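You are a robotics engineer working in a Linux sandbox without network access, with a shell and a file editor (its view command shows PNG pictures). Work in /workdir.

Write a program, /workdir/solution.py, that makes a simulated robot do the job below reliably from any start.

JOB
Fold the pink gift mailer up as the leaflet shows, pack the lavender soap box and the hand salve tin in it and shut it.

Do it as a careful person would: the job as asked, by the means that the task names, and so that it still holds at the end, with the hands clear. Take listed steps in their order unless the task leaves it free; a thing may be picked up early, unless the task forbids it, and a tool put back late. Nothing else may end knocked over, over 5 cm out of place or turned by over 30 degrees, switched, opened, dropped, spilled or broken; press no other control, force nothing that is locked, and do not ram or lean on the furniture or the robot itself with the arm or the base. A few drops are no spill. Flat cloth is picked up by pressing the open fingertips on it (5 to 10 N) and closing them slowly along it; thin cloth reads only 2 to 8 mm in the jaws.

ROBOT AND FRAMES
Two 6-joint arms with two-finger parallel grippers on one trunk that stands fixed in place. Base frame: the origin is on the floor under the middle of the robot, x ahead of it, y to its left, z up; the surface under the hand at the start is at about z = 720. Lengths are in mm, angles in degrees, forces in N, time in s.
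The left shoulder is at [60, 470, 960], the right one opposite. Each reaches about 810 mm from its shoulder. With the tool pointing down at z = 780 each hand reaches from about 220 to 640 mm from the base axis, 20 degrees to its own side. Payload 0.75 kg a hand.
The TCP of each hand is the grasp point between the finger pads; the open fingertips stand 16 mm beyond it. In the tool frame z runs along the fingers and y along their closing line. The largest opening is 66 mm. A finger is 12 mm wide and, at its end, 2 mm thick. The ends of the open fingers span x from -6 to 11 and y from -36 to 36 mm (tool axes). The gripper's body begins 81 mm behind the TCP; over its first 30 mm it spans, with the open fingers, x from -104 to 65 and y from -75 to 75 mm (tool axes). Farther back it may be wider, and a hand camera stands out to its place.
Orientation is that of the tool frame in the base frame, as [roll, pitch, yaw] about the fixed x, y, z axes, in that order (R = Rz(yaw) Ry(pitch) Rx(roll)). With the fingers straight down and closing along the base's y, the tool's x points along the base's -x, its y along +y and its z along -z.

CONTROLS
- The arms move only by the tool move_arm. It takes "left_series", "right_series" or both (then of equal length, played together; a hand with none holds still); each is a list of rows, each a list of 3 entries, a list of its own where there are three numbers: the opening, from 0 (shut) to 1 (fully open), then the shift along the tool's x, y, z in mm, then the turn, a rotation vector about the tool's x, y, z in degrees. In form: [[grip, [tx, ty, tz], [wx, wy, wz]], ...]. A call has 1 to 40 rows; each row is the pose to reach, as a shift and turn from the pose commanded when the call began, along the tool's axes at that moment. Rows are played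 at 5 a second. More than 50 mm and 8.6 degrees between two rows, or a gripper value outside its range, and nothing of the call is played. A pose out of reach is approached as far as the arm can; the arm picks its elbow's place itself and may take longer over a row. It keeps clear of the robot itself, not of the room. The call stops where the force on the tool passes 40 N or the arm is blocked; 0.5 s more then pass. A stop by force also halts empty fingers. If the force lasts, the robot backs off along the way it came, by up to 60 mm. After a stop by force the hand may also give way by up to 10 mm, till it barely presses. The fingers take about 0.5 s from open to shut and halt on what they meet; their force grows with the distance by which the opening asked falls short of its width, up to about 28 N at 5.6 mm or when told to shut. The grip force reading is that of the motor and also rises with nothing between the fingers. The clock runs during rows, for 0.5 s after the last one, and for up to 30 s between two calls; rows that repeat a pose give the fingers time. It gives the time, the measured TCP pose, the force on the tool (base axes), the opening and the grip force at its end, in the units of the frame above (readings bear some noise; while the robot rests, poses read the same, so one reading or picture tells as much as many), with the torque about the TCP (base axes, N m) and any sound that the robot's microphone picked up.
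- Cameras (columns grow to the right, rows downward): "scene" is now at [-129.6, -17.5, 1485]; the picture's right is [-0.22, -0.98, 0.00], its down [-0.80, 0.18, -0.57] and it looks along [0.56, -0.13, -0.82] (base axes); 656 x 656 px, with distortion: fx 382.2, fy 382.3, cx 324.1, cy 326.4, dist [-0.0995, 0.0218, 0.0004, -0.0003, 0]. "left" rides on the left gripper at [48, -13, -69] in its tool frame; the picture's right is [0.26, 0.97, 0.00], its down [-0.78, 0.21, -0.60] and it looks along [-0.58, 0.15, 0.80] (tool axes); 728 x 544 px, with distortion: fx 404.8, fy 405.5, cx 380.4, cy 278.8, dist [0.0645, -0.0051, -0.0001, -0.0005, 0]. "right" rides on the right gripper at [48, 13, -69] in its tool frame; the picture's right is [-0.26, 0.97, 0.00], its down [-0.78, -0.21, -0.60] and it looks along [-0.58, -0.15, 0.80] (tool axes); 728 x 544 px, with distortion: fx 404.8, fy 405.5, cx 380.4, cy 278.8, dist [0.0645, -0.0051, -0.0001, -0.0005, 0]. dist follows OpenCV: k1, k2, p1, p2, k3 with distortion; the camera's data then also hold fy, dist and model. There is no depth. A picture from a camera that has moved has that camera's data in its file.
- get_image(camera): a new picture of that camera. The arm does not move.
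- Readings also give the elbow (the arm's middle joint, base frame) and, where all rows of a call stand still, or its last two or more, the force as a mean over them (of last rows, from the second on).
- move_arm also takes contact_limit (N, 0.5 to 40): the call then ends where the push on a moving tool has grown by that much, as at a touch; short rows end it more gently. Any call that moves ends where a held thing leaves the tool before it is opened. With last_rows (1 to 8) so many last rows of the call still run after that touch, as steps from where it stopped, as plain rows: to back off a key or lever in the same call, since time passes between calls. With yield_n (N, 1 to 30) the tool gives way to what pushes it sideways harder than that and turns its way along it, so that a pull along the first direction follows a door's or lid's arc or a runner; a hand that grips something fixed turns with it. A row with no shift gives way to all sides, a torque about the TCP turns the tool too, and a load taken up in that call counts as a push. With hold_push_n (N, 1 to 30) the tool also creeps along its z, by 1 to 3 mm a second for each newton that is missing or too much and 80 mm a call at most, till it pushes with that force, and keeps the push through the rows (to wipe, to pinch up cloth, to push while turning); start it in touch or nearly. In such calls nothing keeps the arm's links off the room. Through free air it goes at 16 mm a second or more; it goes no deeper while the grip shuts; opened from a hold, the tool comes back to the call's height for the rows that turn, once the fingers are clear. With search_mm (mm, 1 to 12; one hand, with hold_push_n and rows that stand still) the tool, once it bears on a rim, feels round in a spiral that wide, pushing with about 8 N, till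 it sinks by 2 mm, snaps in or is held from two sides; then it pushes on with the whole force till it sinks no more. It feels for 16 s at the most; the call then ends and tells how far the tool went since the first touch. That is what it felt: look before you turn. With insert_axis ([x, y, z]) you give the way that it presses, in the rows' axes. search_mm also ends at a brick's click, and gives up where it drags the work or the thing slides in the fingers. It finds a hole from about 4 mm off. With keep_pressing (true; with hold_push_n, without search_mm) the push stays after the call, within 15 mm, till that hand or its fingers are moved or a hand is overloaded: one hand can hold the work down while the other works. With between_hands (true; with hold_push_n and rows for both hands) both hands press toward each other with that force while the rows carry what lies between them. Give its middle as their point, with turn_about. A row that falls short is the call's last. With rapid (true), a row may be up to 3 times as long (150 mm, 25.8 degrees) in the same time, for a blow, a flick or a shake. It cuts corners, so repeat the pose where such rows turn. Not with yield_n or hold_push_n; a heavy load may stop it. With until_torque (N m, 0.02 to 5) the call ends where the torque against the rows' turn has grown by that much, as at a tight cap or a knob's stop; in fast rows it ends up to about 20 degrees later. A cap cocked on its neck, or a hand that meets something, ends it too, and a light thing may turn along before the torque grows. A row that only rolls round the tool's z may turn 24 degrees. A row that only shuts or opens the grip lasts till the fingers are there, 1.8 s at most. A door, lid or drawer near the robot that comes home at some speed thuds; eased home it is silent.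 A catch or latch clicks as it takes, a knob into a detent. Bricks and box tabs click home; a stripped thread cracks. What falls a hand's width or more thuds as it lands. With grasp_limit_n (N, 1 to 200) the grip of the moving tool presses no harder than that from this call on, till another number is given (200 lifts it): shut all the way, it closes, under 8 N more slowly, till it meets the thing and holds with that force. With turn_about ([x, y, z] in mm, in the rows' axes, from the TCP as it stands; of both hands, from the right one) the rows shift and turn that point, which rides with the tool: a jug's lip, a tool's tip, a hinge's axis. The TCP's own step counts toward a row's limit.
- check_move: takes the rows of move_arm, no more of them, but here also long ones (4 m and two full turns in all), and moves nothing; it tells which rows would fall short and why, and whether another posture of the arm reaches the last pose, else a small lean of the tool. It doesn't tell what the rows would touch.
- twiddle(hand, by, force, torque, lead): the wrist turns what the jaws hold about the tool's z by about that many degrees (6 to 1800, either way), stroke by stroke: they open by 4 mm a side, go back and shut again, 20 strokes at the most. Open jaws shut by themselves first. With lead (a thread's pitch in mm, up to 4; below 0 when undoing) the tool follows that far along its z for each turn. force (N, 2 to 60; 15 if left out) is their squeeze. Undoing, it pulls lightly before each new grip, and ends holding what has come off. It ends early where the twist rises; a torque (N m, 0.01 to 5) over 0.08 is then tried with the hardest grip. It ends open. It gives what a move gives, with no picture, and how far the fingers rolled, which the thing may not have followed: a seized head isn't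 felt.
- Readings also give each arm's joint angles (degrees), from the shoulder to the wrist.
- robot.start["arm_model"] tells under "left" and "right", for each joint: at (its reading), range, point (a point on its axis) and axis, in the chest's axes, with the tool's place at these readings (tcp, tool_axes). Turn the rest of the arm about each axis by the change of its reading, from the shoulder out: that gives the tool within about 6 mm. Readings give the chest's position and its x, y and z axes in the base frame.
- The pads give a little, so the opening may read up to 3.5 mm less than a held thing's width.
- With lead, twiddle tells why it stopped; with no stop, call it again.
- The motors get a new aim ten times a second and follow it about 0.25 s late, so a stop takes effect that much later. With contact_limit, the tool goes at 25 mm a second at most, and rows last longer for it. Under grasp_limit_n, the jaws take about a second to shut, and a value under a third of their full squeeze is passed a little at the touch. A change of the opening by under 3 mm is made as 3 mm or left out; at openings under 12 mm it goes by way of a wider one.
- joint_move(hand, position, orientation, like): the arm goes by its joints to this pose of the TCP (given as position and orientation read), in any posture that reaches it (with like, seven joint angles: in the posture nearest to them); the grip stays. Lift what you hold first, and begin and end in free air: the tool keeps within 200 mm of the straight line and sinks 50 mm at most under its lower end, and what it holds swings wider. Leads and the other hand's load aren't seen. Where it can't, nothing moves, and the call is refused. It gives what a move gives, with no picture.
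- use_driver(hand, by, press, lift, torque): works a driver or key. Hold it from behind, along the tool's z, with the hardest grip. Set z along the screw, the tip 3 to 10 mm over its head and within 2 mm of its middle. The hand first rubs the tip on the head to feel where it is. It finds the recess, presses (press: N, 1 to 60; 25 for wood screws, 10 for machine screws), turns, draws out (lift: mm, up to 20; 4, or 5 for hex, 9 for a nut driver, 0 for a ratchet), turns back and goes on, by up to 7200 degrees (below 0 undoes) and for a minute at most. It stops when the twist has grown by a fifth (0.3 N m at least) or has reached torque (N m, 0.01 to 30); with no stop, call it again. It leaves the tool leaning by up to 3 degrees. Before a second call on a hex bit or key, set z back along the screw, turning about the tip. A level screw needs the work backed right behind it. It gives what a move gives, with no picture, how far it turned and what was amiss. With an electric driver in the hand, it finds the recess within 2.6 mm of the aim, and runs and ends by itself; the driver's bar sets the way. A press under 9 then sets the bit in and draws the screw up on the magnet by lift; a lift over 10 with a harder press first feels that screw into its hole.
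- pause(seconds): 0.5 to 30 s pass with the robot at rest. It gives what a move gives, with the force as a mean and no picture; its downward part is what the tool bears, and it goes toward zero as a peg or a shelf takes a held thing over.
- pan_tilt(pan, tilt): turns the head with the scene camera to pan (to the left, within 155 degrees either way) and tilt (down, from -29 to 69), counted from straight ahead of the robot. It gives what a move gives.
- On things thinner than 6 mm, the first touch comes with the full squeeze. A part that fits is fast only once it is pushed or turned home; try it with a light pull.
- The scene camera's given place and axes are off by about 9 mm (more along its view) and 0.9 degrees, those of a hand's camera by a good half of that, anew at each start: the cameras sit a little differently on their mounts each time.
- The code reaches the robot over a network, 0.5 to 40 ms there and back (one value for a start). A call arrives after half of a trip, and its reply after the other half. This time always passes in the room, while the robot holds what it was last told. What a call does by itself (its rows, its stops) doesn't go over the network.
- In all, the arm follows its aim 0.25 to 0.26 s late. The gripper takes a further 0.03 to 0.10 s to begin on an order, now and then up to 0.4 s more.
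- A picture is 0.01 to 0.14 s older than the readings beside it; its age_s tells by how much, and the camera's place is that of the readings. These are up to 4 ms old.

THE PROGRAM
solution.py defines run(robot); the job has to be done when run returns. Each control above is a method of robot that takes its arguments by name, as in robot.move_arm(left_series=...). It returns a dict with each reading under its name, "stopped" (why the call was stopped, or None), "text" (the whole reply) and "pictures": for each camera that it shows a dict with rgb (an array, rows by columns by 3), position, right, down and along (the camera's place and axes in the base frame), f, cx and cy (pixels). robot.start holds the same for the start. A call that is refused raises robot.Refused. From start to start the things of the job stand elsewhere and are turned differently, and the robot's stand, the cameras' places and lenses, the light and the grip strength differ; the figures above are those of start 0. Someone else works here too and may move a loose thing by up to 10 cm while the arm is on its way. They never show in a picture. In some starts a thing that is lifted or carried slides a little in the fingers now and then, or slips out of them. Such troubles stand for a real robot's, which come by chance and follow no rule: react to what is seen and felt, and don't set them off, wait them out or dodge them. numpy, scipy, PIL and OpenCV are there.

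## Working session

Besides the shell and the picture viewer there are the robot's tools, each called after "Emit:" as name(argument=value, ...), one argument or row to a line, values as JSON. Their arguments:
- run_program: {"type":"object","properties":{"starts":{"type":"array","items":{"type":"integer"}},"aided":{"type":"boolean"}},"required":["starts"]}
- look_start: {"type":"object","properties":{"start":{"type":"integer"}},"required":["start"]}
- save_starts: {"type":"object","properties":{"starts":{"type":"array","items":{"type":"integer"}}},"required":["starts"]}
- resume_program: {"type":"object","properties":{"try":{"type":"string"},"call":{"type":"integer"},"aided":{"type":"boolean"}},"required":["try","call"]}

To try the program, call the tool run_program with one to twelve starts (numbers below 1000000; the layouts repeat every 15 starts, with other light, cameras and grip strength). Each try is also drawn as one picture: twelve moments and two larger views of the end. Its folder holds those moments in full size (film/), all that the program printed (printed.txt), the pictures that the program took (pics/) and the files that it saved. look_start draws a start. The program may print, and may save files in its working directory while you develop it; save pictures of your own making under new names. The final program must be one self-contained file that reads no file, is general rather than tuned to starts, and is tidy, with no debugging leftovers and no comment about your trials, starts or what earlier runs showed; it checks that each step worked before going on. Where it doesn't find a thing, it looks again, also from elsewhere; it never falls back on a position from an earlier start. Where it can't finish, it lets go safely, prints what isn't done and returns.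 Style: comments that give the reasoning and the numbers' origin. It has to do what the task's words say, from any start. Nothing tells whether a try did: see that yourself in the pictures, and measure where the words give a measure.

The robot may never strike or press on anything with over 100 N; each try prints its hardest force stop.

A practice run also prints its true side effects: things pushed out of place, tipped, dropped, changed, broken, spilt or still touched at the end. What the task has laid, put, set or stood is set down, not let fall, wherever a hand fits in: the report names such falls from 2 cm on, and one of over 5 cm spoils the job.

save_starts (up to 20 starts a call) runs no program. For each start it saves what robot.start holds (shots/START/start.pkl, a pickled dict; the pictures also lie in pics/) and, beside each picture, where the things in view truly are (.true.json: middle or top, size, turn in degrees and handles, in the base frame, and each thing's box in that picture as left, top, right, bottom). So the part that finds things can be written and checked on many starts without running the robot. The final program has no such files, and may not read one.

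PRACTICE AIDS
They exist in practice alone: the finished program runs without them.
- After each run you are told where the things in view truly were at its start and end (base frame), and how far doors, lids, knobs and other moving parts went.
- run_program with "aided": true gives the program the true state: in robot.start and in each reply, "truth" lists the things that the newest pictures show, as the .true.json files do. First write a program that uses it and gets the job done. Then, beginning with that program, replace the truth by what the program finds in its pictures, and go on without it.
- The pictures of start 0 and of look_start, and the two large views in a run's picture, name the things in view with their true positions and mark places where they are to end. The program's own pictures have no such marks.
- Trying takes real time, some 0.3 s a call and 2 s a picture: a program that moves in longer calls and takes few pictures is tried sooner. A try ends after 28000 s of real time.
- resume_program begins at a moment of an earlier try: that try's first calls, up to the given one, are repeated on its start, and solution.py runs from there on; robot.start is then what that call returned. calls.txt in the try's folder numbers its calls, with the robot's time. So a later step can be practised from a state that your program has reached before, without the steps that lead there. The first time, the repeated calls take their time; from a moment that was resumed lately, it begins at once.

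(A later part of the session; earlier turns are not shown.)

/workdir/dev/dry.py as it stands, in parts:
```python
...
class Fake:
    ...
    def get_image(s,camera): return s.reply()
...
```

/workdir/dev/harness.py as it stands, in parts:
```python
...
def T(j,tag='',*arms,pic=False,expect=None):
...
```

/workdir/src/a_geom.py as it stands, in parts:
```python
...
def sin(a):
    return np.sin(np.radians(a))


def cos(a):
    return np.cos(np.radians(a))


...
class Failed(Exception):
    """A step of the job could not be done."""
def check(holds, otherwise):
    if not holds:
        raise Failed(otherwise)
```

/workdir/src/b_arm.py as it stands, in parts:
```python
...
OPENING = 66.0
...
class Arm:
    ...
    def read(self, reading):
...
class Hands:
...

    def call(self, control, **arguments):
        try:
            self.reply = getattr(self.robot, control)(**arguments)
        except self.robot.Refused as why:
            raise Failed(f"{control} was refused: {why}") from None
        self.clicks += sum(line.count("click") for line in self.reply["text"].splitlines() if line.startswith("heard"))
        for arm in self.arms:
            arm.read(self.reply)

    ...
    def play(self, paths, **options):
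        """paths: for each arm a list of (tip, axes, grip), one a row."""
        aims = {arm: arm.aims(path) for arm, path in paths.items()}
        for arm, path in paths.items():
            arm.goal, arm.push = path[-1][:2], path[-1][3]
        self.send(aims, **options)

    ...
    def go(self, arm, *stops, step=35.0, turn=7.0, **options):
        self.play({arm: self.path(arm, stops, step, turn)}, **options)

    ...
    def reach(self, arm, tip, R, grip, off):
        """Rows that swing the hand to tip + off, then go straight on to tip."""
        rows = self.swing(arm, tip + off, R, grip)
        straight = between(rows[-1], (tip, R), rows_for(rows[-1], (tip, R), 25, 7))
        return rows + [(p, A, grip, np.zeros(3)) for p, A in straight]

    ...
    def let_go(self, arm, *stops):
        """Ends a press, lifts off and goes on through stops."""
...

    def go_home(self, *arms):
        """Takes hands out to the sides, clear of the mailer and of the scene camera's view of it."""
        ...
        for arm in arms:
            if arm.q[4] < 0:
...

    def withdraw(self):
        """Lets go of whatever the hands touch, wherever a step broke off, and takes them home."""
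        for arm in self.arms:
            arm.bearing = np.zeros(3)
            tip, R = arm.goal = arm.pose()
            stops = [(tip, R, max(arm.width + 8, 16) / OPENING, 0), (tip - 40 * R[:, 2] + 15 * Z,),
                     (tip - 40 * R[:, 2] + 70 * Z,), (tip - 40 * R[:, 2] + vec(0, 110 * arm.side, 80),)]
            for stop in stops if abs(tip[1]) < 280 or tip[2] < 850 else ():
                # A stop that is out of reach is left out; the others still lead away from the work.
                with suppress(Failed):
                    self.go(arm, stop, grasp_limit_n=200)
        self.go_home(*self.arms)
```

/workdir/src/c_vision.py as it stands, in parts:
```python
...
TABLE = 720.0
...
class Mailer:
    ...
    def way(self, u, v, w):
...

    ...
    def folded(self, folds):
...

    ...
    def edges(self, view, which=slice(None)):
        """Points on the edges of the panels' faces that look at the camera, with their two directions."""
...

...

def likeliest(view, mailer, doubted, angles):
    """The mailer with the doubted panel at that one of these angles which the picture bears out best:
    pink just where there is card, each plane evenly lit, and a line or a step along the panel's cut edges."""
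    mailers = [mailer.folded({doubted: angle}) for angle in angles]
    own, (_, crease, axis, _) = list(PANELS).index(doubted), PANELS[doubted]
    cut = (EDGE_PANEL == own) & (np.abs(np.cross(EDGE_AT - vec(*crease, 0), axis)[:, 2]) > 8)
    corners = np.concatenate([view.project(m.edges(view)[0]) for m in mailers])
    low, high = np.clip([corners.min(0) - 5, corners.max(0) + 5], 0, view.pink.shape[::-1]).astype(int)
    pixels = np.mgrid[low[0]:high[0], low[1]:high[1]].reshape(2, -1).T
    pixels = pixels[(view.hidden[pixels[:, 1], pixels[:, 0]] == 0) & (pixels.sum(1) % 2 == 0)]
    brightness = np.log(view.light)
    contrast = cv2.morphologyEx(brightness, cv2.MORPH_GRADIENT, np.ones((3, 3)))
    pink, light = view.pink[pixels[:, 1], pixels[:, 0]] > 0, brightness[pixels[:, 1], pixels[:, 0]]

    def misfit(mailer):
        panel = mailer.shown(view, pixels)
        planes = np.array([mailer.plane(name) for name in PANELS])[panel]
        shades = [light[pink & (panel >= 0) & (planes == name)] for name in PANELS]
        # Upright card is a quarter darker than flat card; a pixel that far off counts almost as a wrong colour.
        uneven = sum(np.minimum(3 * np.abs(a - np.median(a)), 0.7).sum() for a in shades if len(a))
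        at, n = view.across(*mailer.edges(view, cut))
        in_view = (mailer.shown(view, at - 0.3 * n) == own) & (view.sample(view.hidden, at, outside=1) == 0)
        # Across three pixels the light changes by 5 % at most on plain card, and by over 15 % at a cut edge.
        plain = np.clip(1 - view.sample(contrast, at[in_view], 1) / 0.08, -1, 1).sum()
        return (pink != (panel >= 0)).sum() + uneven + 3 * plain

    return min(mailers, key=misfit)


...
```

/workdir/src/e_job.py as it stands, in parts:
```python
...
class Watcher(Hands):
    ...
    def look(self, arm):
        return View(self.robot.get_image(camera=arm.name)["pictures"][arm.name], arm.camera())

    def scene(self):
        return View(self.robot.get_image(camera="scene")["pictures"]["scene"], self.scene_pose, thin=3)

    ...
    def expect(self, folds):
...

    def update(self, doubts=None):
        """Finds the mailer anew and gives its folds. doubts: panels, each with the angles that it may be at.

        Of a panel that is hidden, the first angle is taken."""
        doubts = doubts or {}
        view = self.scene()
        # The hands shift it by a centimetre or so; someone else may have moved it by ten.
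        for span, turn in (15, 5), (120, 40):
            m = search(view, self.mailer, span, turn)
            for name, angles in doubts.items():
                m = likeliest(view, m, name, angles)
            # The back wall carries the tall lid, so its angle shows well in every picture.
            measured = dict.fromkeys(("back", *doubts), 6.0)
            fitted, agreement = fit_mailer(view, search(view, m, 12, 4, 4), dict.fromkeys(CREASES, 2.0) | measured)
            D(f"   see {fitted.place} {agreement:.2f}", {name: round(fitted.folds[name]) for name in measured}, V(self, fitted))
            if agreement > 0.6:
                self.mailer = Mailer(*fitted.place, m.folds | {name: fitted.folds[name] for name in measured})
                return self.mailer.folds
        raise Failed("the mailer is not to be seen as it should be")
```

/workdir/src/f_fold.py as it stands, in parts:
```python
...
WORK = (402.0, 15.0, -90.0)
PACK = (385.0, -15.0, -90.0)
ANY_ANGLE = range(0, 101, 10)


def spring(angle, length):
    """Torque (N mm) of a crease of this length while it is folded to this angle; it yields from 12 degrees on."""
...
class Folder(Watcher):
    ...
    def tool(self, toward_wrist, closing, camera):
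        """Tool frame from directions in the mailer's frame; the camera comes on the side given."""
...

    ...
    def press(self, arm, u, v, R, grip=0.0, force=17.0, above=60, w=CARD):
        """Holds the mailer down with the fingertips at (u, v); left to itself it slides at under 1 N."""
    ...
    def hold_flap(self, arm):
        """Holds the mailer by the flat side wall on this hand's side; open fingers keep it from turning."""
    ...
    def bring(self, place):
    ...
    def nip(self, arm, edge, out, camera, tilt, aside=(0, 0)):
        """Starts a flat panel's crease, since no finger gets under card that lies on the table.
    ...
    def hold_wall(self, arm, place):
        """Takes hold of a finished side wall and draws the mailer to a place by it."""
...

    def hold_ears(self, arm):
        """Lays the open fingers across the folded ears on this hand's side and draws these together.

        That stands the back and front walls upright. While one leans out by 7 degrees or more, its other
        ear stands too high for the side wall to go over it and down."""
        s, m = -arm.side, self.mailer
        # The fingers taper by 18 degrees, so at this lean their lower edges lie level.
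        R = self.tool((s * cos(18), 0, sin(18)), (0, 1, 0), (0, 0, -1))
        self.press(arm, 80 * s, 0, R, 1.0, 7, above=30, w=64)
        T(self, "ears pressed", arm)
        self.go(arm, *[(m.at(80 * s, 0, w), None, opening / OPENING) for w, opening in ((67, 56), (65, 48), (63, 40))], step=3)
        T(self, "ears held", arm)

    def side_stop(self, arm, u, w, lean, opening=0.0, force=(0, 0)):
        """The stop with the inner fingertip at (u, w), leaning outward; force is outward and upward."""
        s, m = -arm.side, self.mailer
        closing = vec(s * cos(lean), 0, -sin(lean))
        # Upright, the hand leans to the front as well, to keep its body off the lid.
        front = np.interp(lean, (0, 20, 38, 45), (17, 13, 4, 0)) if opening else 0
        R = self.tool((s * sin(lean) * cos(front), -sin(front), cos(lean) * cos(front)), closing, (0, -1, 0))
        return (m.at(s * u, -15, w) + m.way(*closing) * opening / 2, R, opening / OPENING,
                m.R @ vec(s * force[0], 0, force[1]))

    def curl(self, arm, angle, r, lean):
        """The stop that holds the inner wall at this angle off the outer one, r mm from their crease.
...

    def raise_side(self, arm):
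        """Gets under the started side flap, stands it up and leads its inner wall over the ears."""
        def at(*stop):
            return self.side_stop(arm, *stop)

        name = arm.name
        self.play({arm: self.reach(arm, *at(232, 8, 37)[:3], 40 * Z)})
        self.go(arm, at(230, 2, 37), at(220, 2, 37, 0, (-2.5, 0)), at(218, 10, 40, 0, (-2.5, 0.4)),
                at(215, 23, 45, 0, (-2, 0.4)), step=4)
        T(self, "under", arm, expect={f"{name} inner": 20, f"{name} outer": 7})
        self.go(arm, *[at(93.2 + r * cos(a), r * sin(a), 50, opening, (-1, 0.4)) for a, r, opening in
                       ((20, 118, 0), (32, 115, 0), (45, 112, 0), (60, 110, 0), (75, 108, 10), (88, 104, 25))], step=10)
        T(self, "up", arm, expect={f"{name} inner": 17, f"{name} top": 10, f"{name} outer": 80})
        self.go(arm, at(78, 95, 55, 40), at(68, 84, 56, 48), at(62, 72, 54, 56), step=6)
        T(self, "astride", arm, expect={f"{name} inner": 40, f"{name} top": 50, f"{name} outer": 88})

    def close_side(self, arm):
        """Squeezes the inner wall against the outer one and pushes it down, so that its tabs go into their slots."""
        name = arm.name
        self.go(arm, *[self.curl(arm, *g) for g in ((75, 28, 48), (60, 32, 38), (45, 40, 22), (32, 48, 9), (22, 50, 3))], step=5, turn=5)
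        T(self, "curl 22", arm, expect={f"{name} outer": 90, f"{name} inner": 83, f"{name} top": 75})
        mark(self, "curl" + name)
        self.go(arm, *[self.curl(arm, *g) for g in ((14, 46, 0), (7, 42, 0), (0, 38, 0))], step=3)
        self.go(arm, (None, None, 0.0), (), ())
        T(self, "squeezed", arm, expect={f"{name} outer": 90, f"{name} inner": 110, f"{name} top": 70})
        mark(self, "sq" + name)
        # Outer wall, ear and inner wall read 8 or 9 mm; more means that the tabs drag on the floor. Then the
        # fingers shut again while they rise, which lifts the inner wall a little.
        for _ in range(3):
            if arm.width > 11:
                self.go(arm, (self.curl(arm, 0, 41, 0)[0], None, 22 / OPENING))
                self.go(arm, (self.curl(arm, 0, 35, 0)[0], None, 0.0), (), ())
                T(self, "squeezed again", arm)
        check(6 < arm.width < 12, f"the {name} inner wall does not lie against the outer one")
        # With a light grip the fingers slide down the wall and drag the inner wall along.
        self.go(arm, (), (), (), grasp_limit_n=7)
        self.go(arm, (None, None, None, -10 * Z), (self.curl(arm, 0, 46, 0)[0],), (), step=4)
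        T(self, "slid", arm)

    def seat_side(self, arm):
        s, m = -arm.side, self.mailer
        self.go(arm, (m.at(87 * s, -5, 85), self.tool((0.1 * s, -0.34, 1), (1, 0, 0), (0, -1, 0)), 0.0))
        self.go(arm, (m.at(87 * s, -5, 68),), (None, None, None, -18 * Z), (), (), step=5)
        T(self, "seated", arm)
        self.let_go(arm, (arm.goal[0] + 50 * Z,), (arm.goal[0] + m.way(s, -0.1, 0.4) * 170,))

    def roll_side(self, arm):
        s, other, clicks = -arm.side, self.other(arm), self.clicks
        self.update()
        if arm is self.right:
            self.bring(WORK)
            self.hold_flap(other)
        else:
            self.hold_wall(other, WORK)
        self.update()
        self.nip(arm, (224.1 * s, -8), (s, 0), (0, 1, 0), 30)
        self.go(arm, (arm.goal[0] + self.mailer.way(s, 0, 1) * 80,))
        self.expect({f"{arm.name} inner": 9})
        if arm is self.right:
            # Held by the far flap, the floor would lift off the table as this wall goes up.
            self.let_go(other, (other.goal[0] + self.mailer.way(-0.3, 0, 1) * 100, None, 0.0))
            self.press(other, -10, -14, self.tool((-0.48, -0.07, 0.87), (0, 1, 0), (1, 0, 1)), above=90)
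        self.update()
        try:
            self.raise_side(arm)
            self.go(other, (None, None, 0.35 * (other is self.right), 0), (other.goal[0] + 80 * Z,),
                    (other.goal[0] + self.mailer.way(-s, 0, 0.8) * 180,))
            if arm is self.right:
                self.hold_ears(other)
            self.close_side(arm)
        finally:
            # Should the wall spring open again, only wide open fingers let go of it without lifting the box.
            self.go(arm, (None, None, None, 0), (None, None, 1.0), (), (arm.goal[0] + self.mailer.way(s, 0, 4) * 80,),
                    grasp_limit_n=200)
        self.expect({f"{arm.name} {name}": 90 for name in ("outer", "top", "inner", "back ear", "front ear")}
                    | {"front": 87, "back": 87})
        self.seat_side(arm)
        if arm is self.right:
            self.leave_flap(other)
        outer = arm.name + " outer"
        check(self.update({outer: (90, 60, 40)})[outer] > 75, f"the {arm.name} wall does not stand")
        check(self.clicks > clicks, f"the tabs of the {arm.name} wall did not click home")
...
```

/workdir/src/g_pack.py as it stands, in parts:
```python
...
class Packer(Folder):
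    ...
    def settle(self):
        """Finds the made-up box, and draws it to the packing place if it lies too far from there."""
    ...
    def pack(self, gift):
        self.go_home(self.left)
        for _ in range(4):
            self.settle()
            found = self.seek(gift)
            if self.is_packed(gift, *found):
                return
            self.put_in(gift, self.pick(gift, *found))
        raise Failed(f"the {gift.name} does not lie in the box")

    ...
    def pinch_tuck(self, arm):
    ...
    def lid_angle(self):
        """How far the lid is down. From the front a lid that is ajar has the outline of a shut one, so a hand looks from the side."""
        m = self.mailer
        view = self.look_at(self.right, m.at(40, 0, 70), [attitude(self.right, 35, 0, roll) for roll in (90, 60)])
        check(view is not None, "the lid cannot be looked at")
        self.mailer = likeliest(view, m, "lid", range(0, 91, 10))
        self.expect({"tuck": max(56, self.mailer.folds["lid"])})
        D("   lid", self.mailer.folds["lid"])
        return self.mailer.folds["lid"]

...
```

Emit:
resume_program(
  try="runs/068_start0",
  call=139,
  aided=true,
)

```text
start 0: the program ran to its end; ended at 601 s after 139 calls; force stops 0; side effects: none; picture: runs/076_start0/film.png
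truly, at the start (base frame, mm): pink gift mailer middle [312.0, -7.0, 721.0], turned -114.0 degrees; lavender soap box middle [301.0, -417.0, 733.0], turned -76.0 degrees; pink gift mailer inside top [316.0, -9.0, 723.0], turned -114.0 degrees; hand salve tin middle [393.0, -401.0, 732.0], turned -80.0 degrees; pink gift mailer front wall middle [229.0, 29.0, 721.0], turned to 0.0 degrees (shut 90.0, open 0.0); pink gift mailer right outer wall middle [262.0, -122.0, 721.0], turned to -0.0 degrees (shut 90.0, open 0.0); pink gift mailer back wall middle [395.0, -43.0, 721.0], turned to -0.0 degrees (shut 90.0, open 0.0); pink gift mailer right wall top middle [248.0, -154.0, 721.0], turned to 0.0 degrees (shut 90.0, open 0.0); pink gift mailer right back ear middle [347.0, -149.0, 721.0], turned to 0.0 degrees (shut 90.0, open 0.0); pink gift mailer left outer wall middle [362.0, 107.0, 721.0], turned to -0.0 degrees (shut 90.0, open 0.0); pink gift mailer right inner wall middle [234.0, -185.0, 721.0], turned to 0.0 degrees (shut 90.0, open 0.0); outer shower door middle [168.0, -645.0, 944.0], slid to 0.0 (shut 0.0, open 580.0); pink gift mailer left front ear middle [276.0, 135.0, 721.0], turned to -0.0 degrees (shut 90.0, open 0.0); pink gift mailer left back ear middle [440.0, 64.0, 721.0], turned to 0.0 degrees (shut 90.0, open 0.0); pink gift mailer left wall top middle [376.0, 139.0, 721.0], turned to 0.0 degrees (shut 90.0, open 0.0); pink gift mailer lid middle [476.0, -79.0, 721.0], turned to -0.0 degrees (shut 90.0, open 0.0)
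truly, at the end (base frame, mm): pink gift mailer middle [388.0, 35.0, 721.0], turned -96.0 degrees; lavender soap box middle [301.0, -417.0, 733.0], turned -76.0 degrees; pink gift mailer inside top [392.0, 35.0, 723.0], turned -96.0 degrees; hand salve tin middle [393.0, -401.0, 732.0], turned -80.0 degrees; pink gift mailer left inner wall middle [407.0, 229.0, 722.0], turned to 0.2 degrees (shut 90.0, open 0.0); pink gift mailer left wall top middle [403.0, 195.0, 722.0], turned to 0.3 degrees (shut 90.0, open 0.0); pink gift mailer right wall top middle [374.0, -97.0, 774.0], turned to 38.5 degrees (shut 90.0, open 0.0); pink gift mailer left front ear middle [361.0, 132.0, 754.0], turned to 81.7 degrees (shut 90.0, open 0.0); pink gift mailer left outer wall middle [400.0, 160.0, 722.0], turned to 0.0 degrees (shut 90.0, open 0.0); pink gift mailer left back ear middle [436.0, 127.0, 756.0], turned to 75.7 degrees (shut 90.0, open 0.0); pink gift mailer left lid wing middle [478.0, 132.0, 841.0], turned to 0.1 degrees (shut 90.0, open 0.0); pink gift mailer right inner wall middle [377.0, -69.0, 791.0], turned to 64.4 degrees (shut 90.0, open 0.0); pink gift mailer right outer wall middle [376.0, -77.0, 746.0], turned to 50.8 degrees (shut 90.0, open 0.0); pink gift mailer right lid wing middle [457.0, -77.0, 841.0], turned to 0.3 degrees (shut 90.0, open 0.0); pink gift mailer right back ear middle [417.0, -63.0, 756.0], turned to 79.1 degrees (shut 90.0, open 0.0); pink gift mailer right front ear middle [342.0, -54.0, 754.0], turned to 82.2 degrees (shut 90.0, open 0.0)
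truly, parts that move: pink gift mailer front wall turns from 90 (shut) to 0 (open) degrees: 0 at the start, 0 to 92.3 on the way, 84.4 at the end; pink gift mailer right outer wall turns from 90 (shut) to 0 (open) degrees: -0 at the start, -0.1 to 90 on the way, 50.8 at the end; pink gift mailer back wall turns from 90 (shut) to 0 (open) degrees: -0 at the start, -0 to 83.4 on the way, 80.9 at the end; pink gift mailer right wall top turns from 90 (shut) to 0 (open) degrees: 0 at the start, -0.6 to 72.8 on the way, 38.5 at the end; pink gift mailer right back ear turns from 90 (shut) to 0 (open) degrees: 0 at the start, 0 to 115.9 on the way, 79.1 at the end; pink gift mailer left outer wall turns from 90 (shut) to 0 (open) degrees: -0 at the start, -0 to 1.6 on the way, 0 at the end; pink gift mailer right inner wall turns from 90 (shut) to 0 (open) degrees: 0 at the start, 0 to 110.7 on the way, 64.4 at the end; outer shower door slides from 0 (shut) to 580 (open) mm: 0 at the start, 0 to 0 on the way, 0 at the end
rT=70 rI=111 lO=2 | off [ 0.9 -0.8] 0.6 tilt 2 z 725.0 | r miss [ 2 -2 -2] F [-2 1 0] w 8 f-/right outer:1 f+/right top:0 f+/right inner:-2
MARK sqright call 178 t 431.3
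[180] slid: lO=1 | off [ 1.7 -1. ] 0.3 | r miss [ 3 -3 -1] F [ 2 -3 12] w 9 f+/right top:0 f+/right inner:-2
[183] seated: F=88 rfe=84 rbe=78 lbe=69 rO=41 rT=44 rI=76 | off [12.9 -1.3] 1.4 | r miss [ 5 -1 -7] F [-5 4 14] w 0 f-/right inner:-4
   see [400.    0.4 -88.1] 0.83 {'back': 83, 'right outer': 37} err [ 0.5 -1.6  0.5]
RETRY 186 the right wall does not stand [('roll_side', 1307), ('check', 57)]
[186] failed: rT=39 rI=65 | off [-1.6 -0.4] -0.5
MARK fail1 call 186 t 444.8
   see [399.9   0.3 -88.2] 0.83 {'back': 83} err [ 0.4 -1.6  0.4]
   see [400.3   7.  -88.7] 0.82 {'back': 81} err [ 0.4 -0.9  0.2]
   see [400.4  11.  -88.8] 0.81 {'back': 81} err [ 0.6 -1.   0. ]
   press left h 6.7 slant 0.8 F [-0.1 -0.9  0.5]
   see [400.5  11.  -88.8] 0.79 {'back': 81} err [ 0.7 -1.   0. ]
[215] nipped: F=87 B=80 tuck=-1 rO=48 | off [-7.1 -0.5] -0.7 | r miss [11 -1 -2] F [ 4 -2 13] w 26 f+/table:-0 f-/table:-0
[216] tilted: F=86 B=82 rfe=86 rbe=114 rO=65 rT=44 rI=71 | off [-16.3 1.6] -0.0 | r miss [-8 -1 3] F [ 2 -3 17] w 0
RETRY 218 the fingers slid over the card's edge [('roll_side', 1282), ('nip', 1011), ('check', 57)]
[218] failed: B=83 rfe=82 rbe=116 rO=42 rT=39 rI=65 | off [-47.4 1.3] -0.1
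MARK fail2 call 218 t 510.6
   see [401.5  56.3 -88.7] 0.82 {'back': 82} err [ 1.3 -1.6  0.5]
   see [394.4  30.  -92.9] 0.79 {'back': 82} err [ 0.3 -0.9 -0. ]
   see [395.2  33.2 -93.8] 0.82 {'back': 81} err [ 0.7 -0.8 -0.2]
   see [394.2  30.9 -94.7] 0.80 {'back': 81} err [ 0.7 -1.   0.1]
   see [394.1  32.7 -95.1] 0.80 {'back': 81} err [ 0.6 -0.3 -0.4]
RETRY 248 the mailer could not be slid to its place [('roll_side', 1277), ('bring', 975), ('check', 57)]
[248] failed: F=85 B=81 rfe=82 rbe=79 lbe=76 rO=49 | off [-0.2 -0.6] 0.4
MARK fail3 call 248 t 558.5
   see [394.   32.7 -95.1] 0.80 {'back': 81} err [ 0.5 -0.2 -0.4]
   see [392.8  32.2 -95.6] 0.81 {'back': 80} err [ 0.6 -0.8 -0.2]
   see [393.1  32.8 -96.1] 0.79 {'back': 80} err [ 0.6 -0.2 -0.2]
   see [393.   32.9 -96.2] 0.80 {'back': 80} err [ 0.9 -0.4 -0.3]
   see [392.   32.1 -96.7] 0.79 {'back': 80} err [ 0.5 -0.1 -0.1]
RETRY 278 the mailer could not be slid to its place [('roll_side', 1277), ('bring', 975), ('check', 57)]
[278] failed: B=80 rO=51 | off [-0.1 -0.5] 0.1
MARK fail4 call 278 t 601.5
STOP the mailer could not be slid to its place
```

```bash
cd /workdir; sed -n 8,16p runs/076_start0/printed.txt | cut -c1-240
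```

```text
[166] up: rfe=87 rbe=86 rO=79 | off [-2.3 -0.2] 0.1 | r miss [-1 -1 1] F [ 2 -3 2] w 25
[167] astride: rfe=90 rbe=92 rO=90 rT=43 rI=33 | off [-2.3 -0.2] 0.1 | r miss [-1 1 5] F [ 1 -2 5] w 57 f+/right inner:1
[171] ears pressed: F=83 B=74 rbe=93 rT=46 | off [-2.5 -0.2] 0.1 | l miss [-0 1 -0] F [-1 -2 10] w 65 f+/left back ear:-3 f-/left front ear:-3
[172] ears held: F=92 B=81 rbe=90 lfe=80 | off [-2.5 -0.2] 0.1 | l miss [-1 0 1] F [-1 -3 11] w 40 f+/left back ear:-3 f-/left front ear:-2
   MSG 173 stopped in row 8 (right hand): the held thing left the tool; the commanded pose is now the measured one
[175] curl 22: F=91 B=83 lbe=80 rT=73 rI=88 | off [-6.9 1. ] 0.9 | r miss [-2 0 2] F [ 2 -2 2] w 28 f+/right inner:-1
MARK curlright call 175 t 426.2
   MSG 176 stopped in row 9 (right hand): the held thing left the tool; the commanded pose is now the measured one
[178] squeezed: lfe=82 lbe=75 rT=70 rI=111 lO=2 | off [ 0.9 -0.8] 0.6 tilt 2 z 725.0 | r miss [ 2 -2 -2] F [-2 1 0] w 8 f-/right outer:1 f+/right top:0 f+/right inner:-2
```

```bash
cd /workdir; python3 - <<'E'
p='src/f_fold.py'; s=open(p).read()
a=s.index("    def hold_ears"); b=s.index("    def side_stop")
s=s[:a]+'''    def hold_left_ear(self, wall):
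        """Pinches a folded ear and presses it down, which stands its wall upright."""
        arm, m = self.left, self.mailer
        # The back ear is held swung out by 20 degrees, which keeps this hand 60 mm away from the other one.
        v, swung, lean = (32, 20, 48) if wall == "back" else (-30, 0, 15)
        R = self.tool((-sin(lean) * sin(swung), -sin(lean) * cos(swung), cos(lean)), (cos(swung), -sin(swung), 0), (0, -1, 0))
        u = -94 - swung / 4
        self.play({arm: self.reach(arm, m.at(u, v, 48), R, 0.5, 55 * Z)})
        self.go(arm, (None, None, 0.0), (), (), grasp_limit_n=6)
        self.go(arm, (m.at(u, 0.7 * v, 39), None, None, -6 * Z), (), step=4)
        T(self, "ear held", arm)
        check(arm.width > 1, f"the fingers missed the left {wall} ear")

    def unhand(self, arm, *stops):
        self.go(arm, (None, None, None, 0), (None, None, 0.45), (arm.goal[0] + 70 * Z,), *stops, grasp_limit_n=200)

'''+s[b:]
a=s.index("    def raise_side"); b=s.index("    def close_side")
s=s[:a]+'''    def start_side(self, arm):
        """Takes a hold on the mailer with the other hand and, if the side flap still lies flat, starts it."""
        s, other, flat = -arm.side, self.other(arm), self.mailer.folds[arm.name + " outer"] < 20
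        if arm is self.left:
            self.hold_wall(other, WORK)
        elif flat:
            self.bring(WORK)
            self.hold_flap(other)
        if flat:
            self.update()
            self.nip(arm, (224.1 * s, -8), (s, 0), (0, 1, 0), 30)
            self.go(arm, (arm.goal[0] + self.mailer.way(s, 0, 1) * 80,))
            self.expect({f"{arm.name} inner": 9})
        if arm is self.right:
            # Held by the far flap, the floor would lift off the table as this wall goes up.
            if flat:
                self.let_go(other, (other.goal[0] + self.mailer.way(-0.3, 0, 1) * 100, None, 0.0))
            self.press(other, -10, -14, self.tool((-0.48, -0.07, 0.87), (0, 1, 0), (1, 0, 1)), above=90)
        self.update()

    def raise_side(self, arm):
        """Stands the side flap up from wherever it rests, and ends astride it with its inner wall over the ears."""
        def at(*stop):
            return self.side_stop(arm, *stop)

        name, outside = arm.name, self.mailer.way(-arm.side, 0, 0.5) * 50
        outer, top = (self.mailer.folds[f"{name} {panel}"] for panel in ("outer", "top"))
        arc = [at(93.2 + r * cos(a), r * sin(a), 50, opening, (-1, 0.4)) for a, r, opening in
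               ((20, 118, 0), (32, 115, 0), (45, 112, 0), (60, 110, 0), (75, 108, 10), (88, 104, 25)) if a > min(outer, 50) - 20]
        if outer < 20:
            self.play({arm: self.reach(arm, *at(232, 8, 37)[:3], 40 * Z)})
            self.go(arm, at(230, 2, 37), at(220, 2, 37, 0, (-2.5, 0)), at(218, 10, 40, 0, (-2.5, 0.4)),
                    at(215, 23, 45, 0, (-2, 0.4)), step=4)
            T(self, "under", arm, expect={f"{name} inner": 20, f"{name} outer": 7})
        else:
            self.play({arm: self.reach(arm, *(arc[0] if top < 30 else at(105, 86, 54, OPENING))[:3], outside)})
        if top < 30:
            self.go(arm, *arc, step=10)
            self.go(arm, at(78, 95, 55, 40), at(68, 84, 56, 48), at(62, 72, 54, 56), step=6)
        else:
            self.go(arm, at(60, 82, 54, OPENING), at(62, 72, 54, 56), step=6)
        T(self, "astride", arm, expect={f"{name} inner": 40, f"{name} top": 50, f"{name} outer": 88})

'''+s[b:]
s=s.replace('''        T(self, "slid", arm)

''','''        T(self, "slid", arm)
        # Should the wall spring open again, only wide open fingers let go of it without lifting the box.
        self.go(arm, (None, None, None, 0), (None, None, 1.0), (), (arm.goal[0] + self.mailer.way(-arm.side, 0, 4) * 80,),
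                grasp_limit_n=200)

''')
s=s.replace('''        self.go(arm, (m.at(87 * s, -5, 85), self.tool((0.1 * s, -0.34, 1), (1, 0, 0), (0, -1, 0)), 0.0))
''','''        R = self.tool((0.1 * s, -0.34, 1), (1, 0, 0), (0, -1, 0))
        self.play({arm: self.reach(arm, m.at(87 * s, -5, 80), R, 0.0, 20 * Z)})
''')
a=s.index("    def roll_side")
s=s[:a]+'''    def roll_side(self, arm):
        """Rolls a side wall over the ears till its tabs click into their slots."""
        s, other, outer = -arm.side, self.other(arm), arm.name + " outer"
        side = f"{outer}, {arm.name} top, {arm.name} inner"
        stands = self.update({side: SIDE_FOLDS})[outer] > 75
        if not stands:
            self.start_side(arm)
            self.raise_side(arm)
            self.go(other, (None, None, 0.35 * (other is self.right), 0), (other.goal[0] + 95 * Z,),
                    (self.mailer.at(-130 * s, -30, 130),))
        if arm is self.right:
            # While a wall leans out by 7 degrees or more, its ear stands too high for the side wall to go down.
            self.hold_left_ear("front")
            self.unhand(other)
            self.hold_left_ear("back")
        else:
            self.go_home(other)
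        if not stands:
            self.close_side(arm)
        self.seat_side(arm)
        if arm is self.right:
            self.unhand(other, (self.mailer.at(-250, -30, 150),))
        self.expect({f"{arm.name} back ear": 90, f"{arm.name} front ear": 90, "front": 87, "back": 87})
        check(self.update({side: SIDE_FOLDS[::-1]})[outer] > 75, f"the {arm.name} wall does not stand")
        check(self.clicks, f"the tabs of the {arm.name} wall did not click home")
        self.expect(dict.fromkeys(side.split(", "), 90))
        self.clicks = 0
'''
s=s.replace('''ANY_ANGLE = range(0, 101, 10)
''','''ANY_ANGLE = range(0, 101, 10)
# How a side flap's outer wall, top and inner wall rest: flat, once stood up, once rolled over, and done.
SIDE_FOLDS = [(0, 0, 0), (45, 10, 12), (51, 45, 58), (90, 90, 90)]
''')
s=s.replace('''        self.go(arm, *[self.curl(arm, *g) for g in ((75, 28, 48), (60, 32, 38), (45, 40, 22), (32, 48, 9), (22, 50, 3))], step=5, turn=5)
''','''        curls = (75, 28, 48), (60, 32, 38), (45, 40, 22), (32, 48, 9), (22, 50, 3)
        self.go(arm, *[self.curl(arm, *g) for g in curls], step=5, turn=5)
''')
open(p,'w').write(s)

p='src/e_job.py'; s=open(p).read()
s=s.replace('''            for name, angles in doubts.items():
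                m = likeliest(view, m, name, angles)
''','''            for names, choices in doubts.items():
                m = likeliest(view, m, [dict(zip(names.split(", "), np.atleast_1d(angles))) for angles in choices])
''').replace('''dict.fromkeys(("back", *doubts), 6.0)''','''dict.fromkeys(", ".join(("back", *doubts)).split(", "), 6.0)''')
s=s.replace('''Of a panel that is hidden, the first angle is taken."""''','''Panels that move together are named together. Where they are hidden, the first choice is taken."""''')
s=s.replace('self.robot.get_image(camera=arm.name)','self.ask("get_image", camera=arm.name)').replace('self.robot.get_image(camera="scene")','self.ask("get_image", camera="scene")')
open(p,'w').write(s)

p='src/c_vision.py'; s=open(p).read()
s=s.replace('''def likeliest(view, mailer, doubted, angles):
    """The mailer with the doubted panel at that one of these angles which the picture bears out best:
    pink just where there is card, each plane evenly lit, and a line or a step along the panel's cut edges."""
    mailers = [mailer.folded({doubted: angle}) for angle in angles]
''','''def likeliest(view, mailer, choices):
    """The mailer with that choice of folds which the picture bears out best: pink just where there is card,
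    each plane evenly lit, and a line or a step along the cut edges of the outermost panel in doubt."""
    mailers, doubted = [mailer.folded(folds) for folds in choices], list(choices[0])[-1]
''')
open(p,'w').write(s)

p='src/g_pack.py'; s=open(p).read()
s=s.replace('likeliest(view, m, "lid", range(0, 91, 10))','likeliest(view, m, [{"lid": angle} for angle in range(0, 91, 10)])')
s=s.replace('''        self.settle()
        self.go_home(other)
        self.pinch_tuck(other)''','''        self.settle()
        self.go_home(*self.arms)
        self.pinch_tuck(other)''')
open(p,'w').write(s)

p='src/b_arm.py'; s=open(p).read()
s=s.replace('''    def call(self, control, **arguments):
        try:
            self.reply = getattr(self.robot, control)(**arguments)
        except self.robot.Refused as why:
            raise Failed(f"{control} was refused: {why}") from None
        self.clicks += sum(line.count("click") for line in self.reply["text"].splitlines() if line.startswith("heard"))
        for arm''','''    def ask(self, control, **arguments):
        try:
            reply = getattr(self.robot, control)(**arguments)
        except self.robot.Refused as why:
            raise Failed(f"{control} was refused: {why}") from None
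        self.clicks += sum(line.count("click") for line in reply["text"].splitlines() if line.startswith("heard"))
        return reply

    def call(self, control, **arguments):
        self.reply = self.ask(control, **arguments)
        for arm''')
s=s.replace('''            stops = [(tip, R, max(arm.width + 8, 16) / OPENING, 0), (tip''','''            # Sprung card would carry the box along on half open fingers, so they open as far as the table lets them.
            room = 2 * (tip[2] - TABLE) / max(abs(R[2, 1]), 0.05)
            stops = [(tip, R, min(max(room, arm.width + 8), OPENING) / OPENING, 0), (tip''')
open(p,'w').write(s)
E
grep -n "likeliest" dev/*.py | head; cat dev/dry.py; python3 dev/build.py e40 062 cal; python3 dev/dry.py 2>&1 | grep -i "ear held\|astride\|cannot\|RETRY\|jump\|big\|Error\|STOP" | cut -c1-250
```

```text
dev/dry.py:57:G['find_gift']=lambda v,g:gifts[g.colour]; G['likeliest']=lambda v,m,k,a:m.folded({k:a[-1]}); _put=P.put_in
dev/v3.py:12:            b=likeliest(v,[m.folded({k:a}) for a in (-5,20,50,85)]).folds[k]; out.append(f"{''.join(w[0] for w in k.split())} {F[k]:.0f}/{b}"+('!!' if abs(b-F[k])>25 else ''))
dev/v9.py:16:            likeliest(v,T,k,H); near=np.abs(np.array(H)-T.folds[k])<25; r.append(int(np.min(np.array(MIS)[~near])-np.min(np.array(MIS)[near],initial=9999)))
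"""Kinematic dry run of solution.py (resume builds only): checks reach and row limits."""
import runpy,pickle,os,sys,numpy as np
from scipy.spatial.transform import Rotation
g=runpy.run_path('/workdir/solution.py'); os.makedirs('/tmp/dry',exist_ok=True); os.chdir('/tmp/dry')
G=g['run'].__globals__; G['DRY']=True
for k in ('BAND','BAND_LOADED','SAG','GIVE'): G[k]=G[k]*0
g=G
st=pickle.load(open('/workdir/shots/12/start.pkl','rb'))
class Fake:
    class Refused(Exception): pass
    def __init__(s):
        n,_,arms=pickle.loads(g['RESUME']); s.arms={}; s.t=0; s.hold=0
        for d in arms:
            a=g['Arm'].__new__(g['Arm']); a.bearing=np.zeros(3); a.__dict__.update(d); s.arms[a.name]=a
        s.start=s.reply()
    def reply(s):
        r=dict(stopped=None,text='time',pictures=st['pictures'],time=s.t,truth=[])
        for n,a in s.arms.items():
            p,R=a.nominal(a.q); r[n+'_position']=p; r[n+'_orientation']=Rotation.from_matrix(R).as_euler('xyz',degrees=True)
            r[n+'_joint angles']=np.insert(a.q,2,0); r[n+'_gripper_width']=round(max(66*a.grip,s.hold),1); r[n+'_wrist_force']=[0,0,0]; r[n+'_finger_force']=0; r[n+'_wrist_torque']=[0,0,0]
        return r
    def move_arm(s,**kw):
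        s.hold={8:50,200:0}.get(kw.get('grasp_limit_n'),s.hold)
        for n,a in s.arms.items():
            if n+'_series' not in kw: continue
            p0,R0=a.command; last=(p0,R0); worst=tight=None
            where=lambda:[f'{x.name}:{x.lineno}' for x in __import__('traceback').extract_stack() if 'solution' in x.filename and x.name not in('send','play','go','call','both','run','attempt')]
            for grip,t,w in kw[n+'_series']:
                p,R=p0+R0@np.array(t),R0@g['rot'](w)
                assert g['rows_for'](last,(p,R),50,8.6)==1,'row too long'
                q=a.solve(p,R,a.q); last=(p,R)
                if np.abs(q-a.q).max()>25: print('  DRY big joint step',n,(q-a.q).round(),q.round(),where())
                a.way=np.clip(a.way+(q-a.q)/.125,-1,1); a.q=q+g['SAG']*a.torques(q,np.zeros(3))[0]; a.grip=grip
                tip,A=a.pose()
                if not g['clear_of_deck'](tip,A): print('  DRY deck',n,tip.round(),where())
                low=(tip+(g['BODY']-g['TIP'])@A.T)[:,2].min()
                B=tip+(g['BODY']-g['TIP'])@A.T; B=B[(B[:,1]<-262)&(B[:,0]>265)&(B[:,0]<475)]
                if len(B) and B[:,2].min()<752 and (worst is None or B[:,2].min()<worst[2]): worst=B[B[:,2].argmin()].round()
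                mg=np.minimum(q-g['LOW'],g['HIGH']-q)
                if mg.min()<1 and (tight is None or mg.min()<tight[0]): tight=mg.min().round(1),q.round()
                if low<724: print('  DRY body low',n,low.round(),tip.round(),where())
            where=lambda:[f'{x.name}:{x.lineno}' for x in __import__('traceback').extract_stack() if 'solution' in x.filename and x.name not in('send','play','go','call','both','run')]
            if worst is not None: print('  DRY tray',n,worst,where())
            if tight is not None: print('  DRY tight',n,*tight,where())
            a.command=last; k=len(kw[n+'_series'])
        s.t+=.5+.2*k
        return s.reply()
    def get_image(s,camera): return s.reply()
    def pause(s,seconds): return s.reply()
    def pan_tilt(s,**kw): return s.reply()
    def joint_move(s,hand,position,orientation,like=None):
        a=s.arms[hand]; a.command=(np.array(position),Rotation.from_euler('xyz',orientation,degrees=True).as_matrix()); a.q=a.solve(*a.command,a.q if like is None else np.delete(like,2)); return s.reply()
if '-q' in sys.argv: g['run'].__globals__['T']=lambda *a,**k:None
f=Fake()
P=G['Packer']; G['check']=lambda *a:None; P.update=lambda j,*a:j.mailer.folds; P.scene=lambda j:None; P.look=lambda j,a:j
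gifts={'purple':(G['vec'](*eval(os.environ.get('SOAP','311,-372')),723),float(os.environ.get('YAW',-88))),'green':(G['vec'](*eval(os.environ.get('TIN','404,-375')),723),0)}
G['find_gift']=lambda v,g:gifts[g.colour]; G['likeliest']=lambda v,m,k,a:m.folded({k:a[-1]}); _put=P.put_in
def put(j,g,h): j.right.width=50; _put(j,g,h); gifts[g.colour]=(j.mailer.at(g.slot,-5,3),0)
P.put_in=put; _b=G['begin']
def b(r):
    j=_b(r); j.done=getattr(j,'done',1); j.clicks=0
    if 'AT' in os.environ: j.mailer=j.mailer.moved(eval(os.environ['AT']))
    return j
G['begin']=b; _sw=P.swing
def sw(j,arm,*a,**k):
    rows=_sw(j,arm,*a,**k); o=j.other(arm); bad=set()
    for tip,R,grip,_ in rows: bad|=set(G['clash'](j.mailer,tip,R,66*grip,8,(*o.pose(),o.width)))
    if bad: print('  DRY swing',arm.name,sorted(bad)[:6],[f'{x.name}:{x.lineno}' for x in __import__('traceback').extract_stack() if 'solution' in x.filename and x.name not in('reach','attempt','run')])
    return rows
P.swing=sw
if 'MC' in os.environ:
    import io,contextlib,collections,traceback
    fails={}; G['mark']=lambda *a:None; P.swing=_sw; G['T']=lambda *a,**k:None
    n0=int(os.environ['MC'])
    for seed in range(n0,n0+int(os.environ.get('N',20))):
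        rng=np.random.default_rng(seed); f=Fake(); j=b(f); U=lambda *s:rng.uniform(-1,1,len(s))*s
        gifts.update(purple=(G['vec'](*(U(25,38)+(323,-382)),723),rng.uniform(0,180)),green=(G['vec'](*(U(22,48)+(412,-355)),723),0))
        for a in j.arms: a.errors=rng.normal(size=17)*G['ERROR_SIZES']*np.r_[1,1,1,1,1,2,np.ones(11)]; a.goal=a.pose(); f.arms[a.name].errors=a.errors
        j.mailer=j.mailer.moved(U(28,38,38)+(327,-15,-91)); _d=P.drag
        def drag(j,place): _d(j,place); j.mailer=j.mailer.moved(place+U(5.6,5.6,3.4))
        P.drag=drag; _h=P.hold_wall
        def hw(j,a,p): _h(j,a,p); j.mailer=j.mailer.moved(j.mailer.place+U(8,8,4))
        P.hold_wall=hw; _c=P.close_side
        def cs(j,a): _c(j,a); j.mailer=j.mailer.moved(j.mailer.place+U(8,8,4))
        P.close_side=cs; out=io.StringIO()
        for name,step,*args in G['steps_of'](j)[1:]:
            try:
                with contextlib.redirect_stdout(out): step(*args)
            except G['Failed'] as e:
                tb=e.__traceback__; w=[f'{x.name}:{x.lineno}' for x in traceback.extract_tb(tb)][1:-1]
                while tb.tb_next: tb=tb.tb_next
                l=tb.tb_frame.f_locals; a=l.get('arm',l.get('self')); q=a.solve(l['tip']-l['R']@G['TIP'],l['R'],l.get('near',1)) if 'R' in l else None
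                print(seed,name,e,w,j.mailer.place,q,a.errors[:6]); break
        for l in out.getvalue().split('\n'):
            if 'DRY' in l: fails.setdefault(' '.join(l.split()[1:3])+' '+l[l.index("['"):],[]).append(' '.join(l[:l.index("['")].split()[3:]))
        P.drag=_d; P.hold_wall=_h; P.close_side=_c
    for k,v in sorted(fails.items()): print(len(v),k.replace("'",''),min(v))
    sys.exit()
try: g['run'](f)
except G['Failed'] as e:
    import traceback; print('FAILED',e,[(x.name,x.lineno) for x in traceback.extract_tb(e.__traceback__)][1:-2]); tb=e.__traceback__
    while tb.tb_next: tb=tb.tb_next
    l=tb.tb_frame.f_locals
    if 'near' in l and 'tip' in l: a=l.get('arm',l['self']); print('near',l['near'],'solve',a.solve(l['tip']-l['R']@G['TIP'],l['R'],l['near'] if l['near'] is not None else 1))
    sys.exit()
if 1: print('dry ok, time',round(f.t))
resume /workdir/runs/062_start2/state_cal.pk call 31
[135] astride: | r q [ 34 40 107 99 42 -49] f-/right front ear:-2 f-/right outer:0 f+/right inner:0
[139] ear held: | l q [ 54 36 96 -19 40 66] f+/left front ear:-3 f-/left front ear:-1
[143] ear held: | l q [ 55 36 115 -118 28 145] f-/left back ear:-4 f-/left front ear:-3
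[169] astride: | l q [ 32 39 111 95 44 -52] f+/left front ear:-1 f+/left outer:1 f-/left inner:0
TypeError: <lambda>() missing 1 required positional argument: 'a'
```

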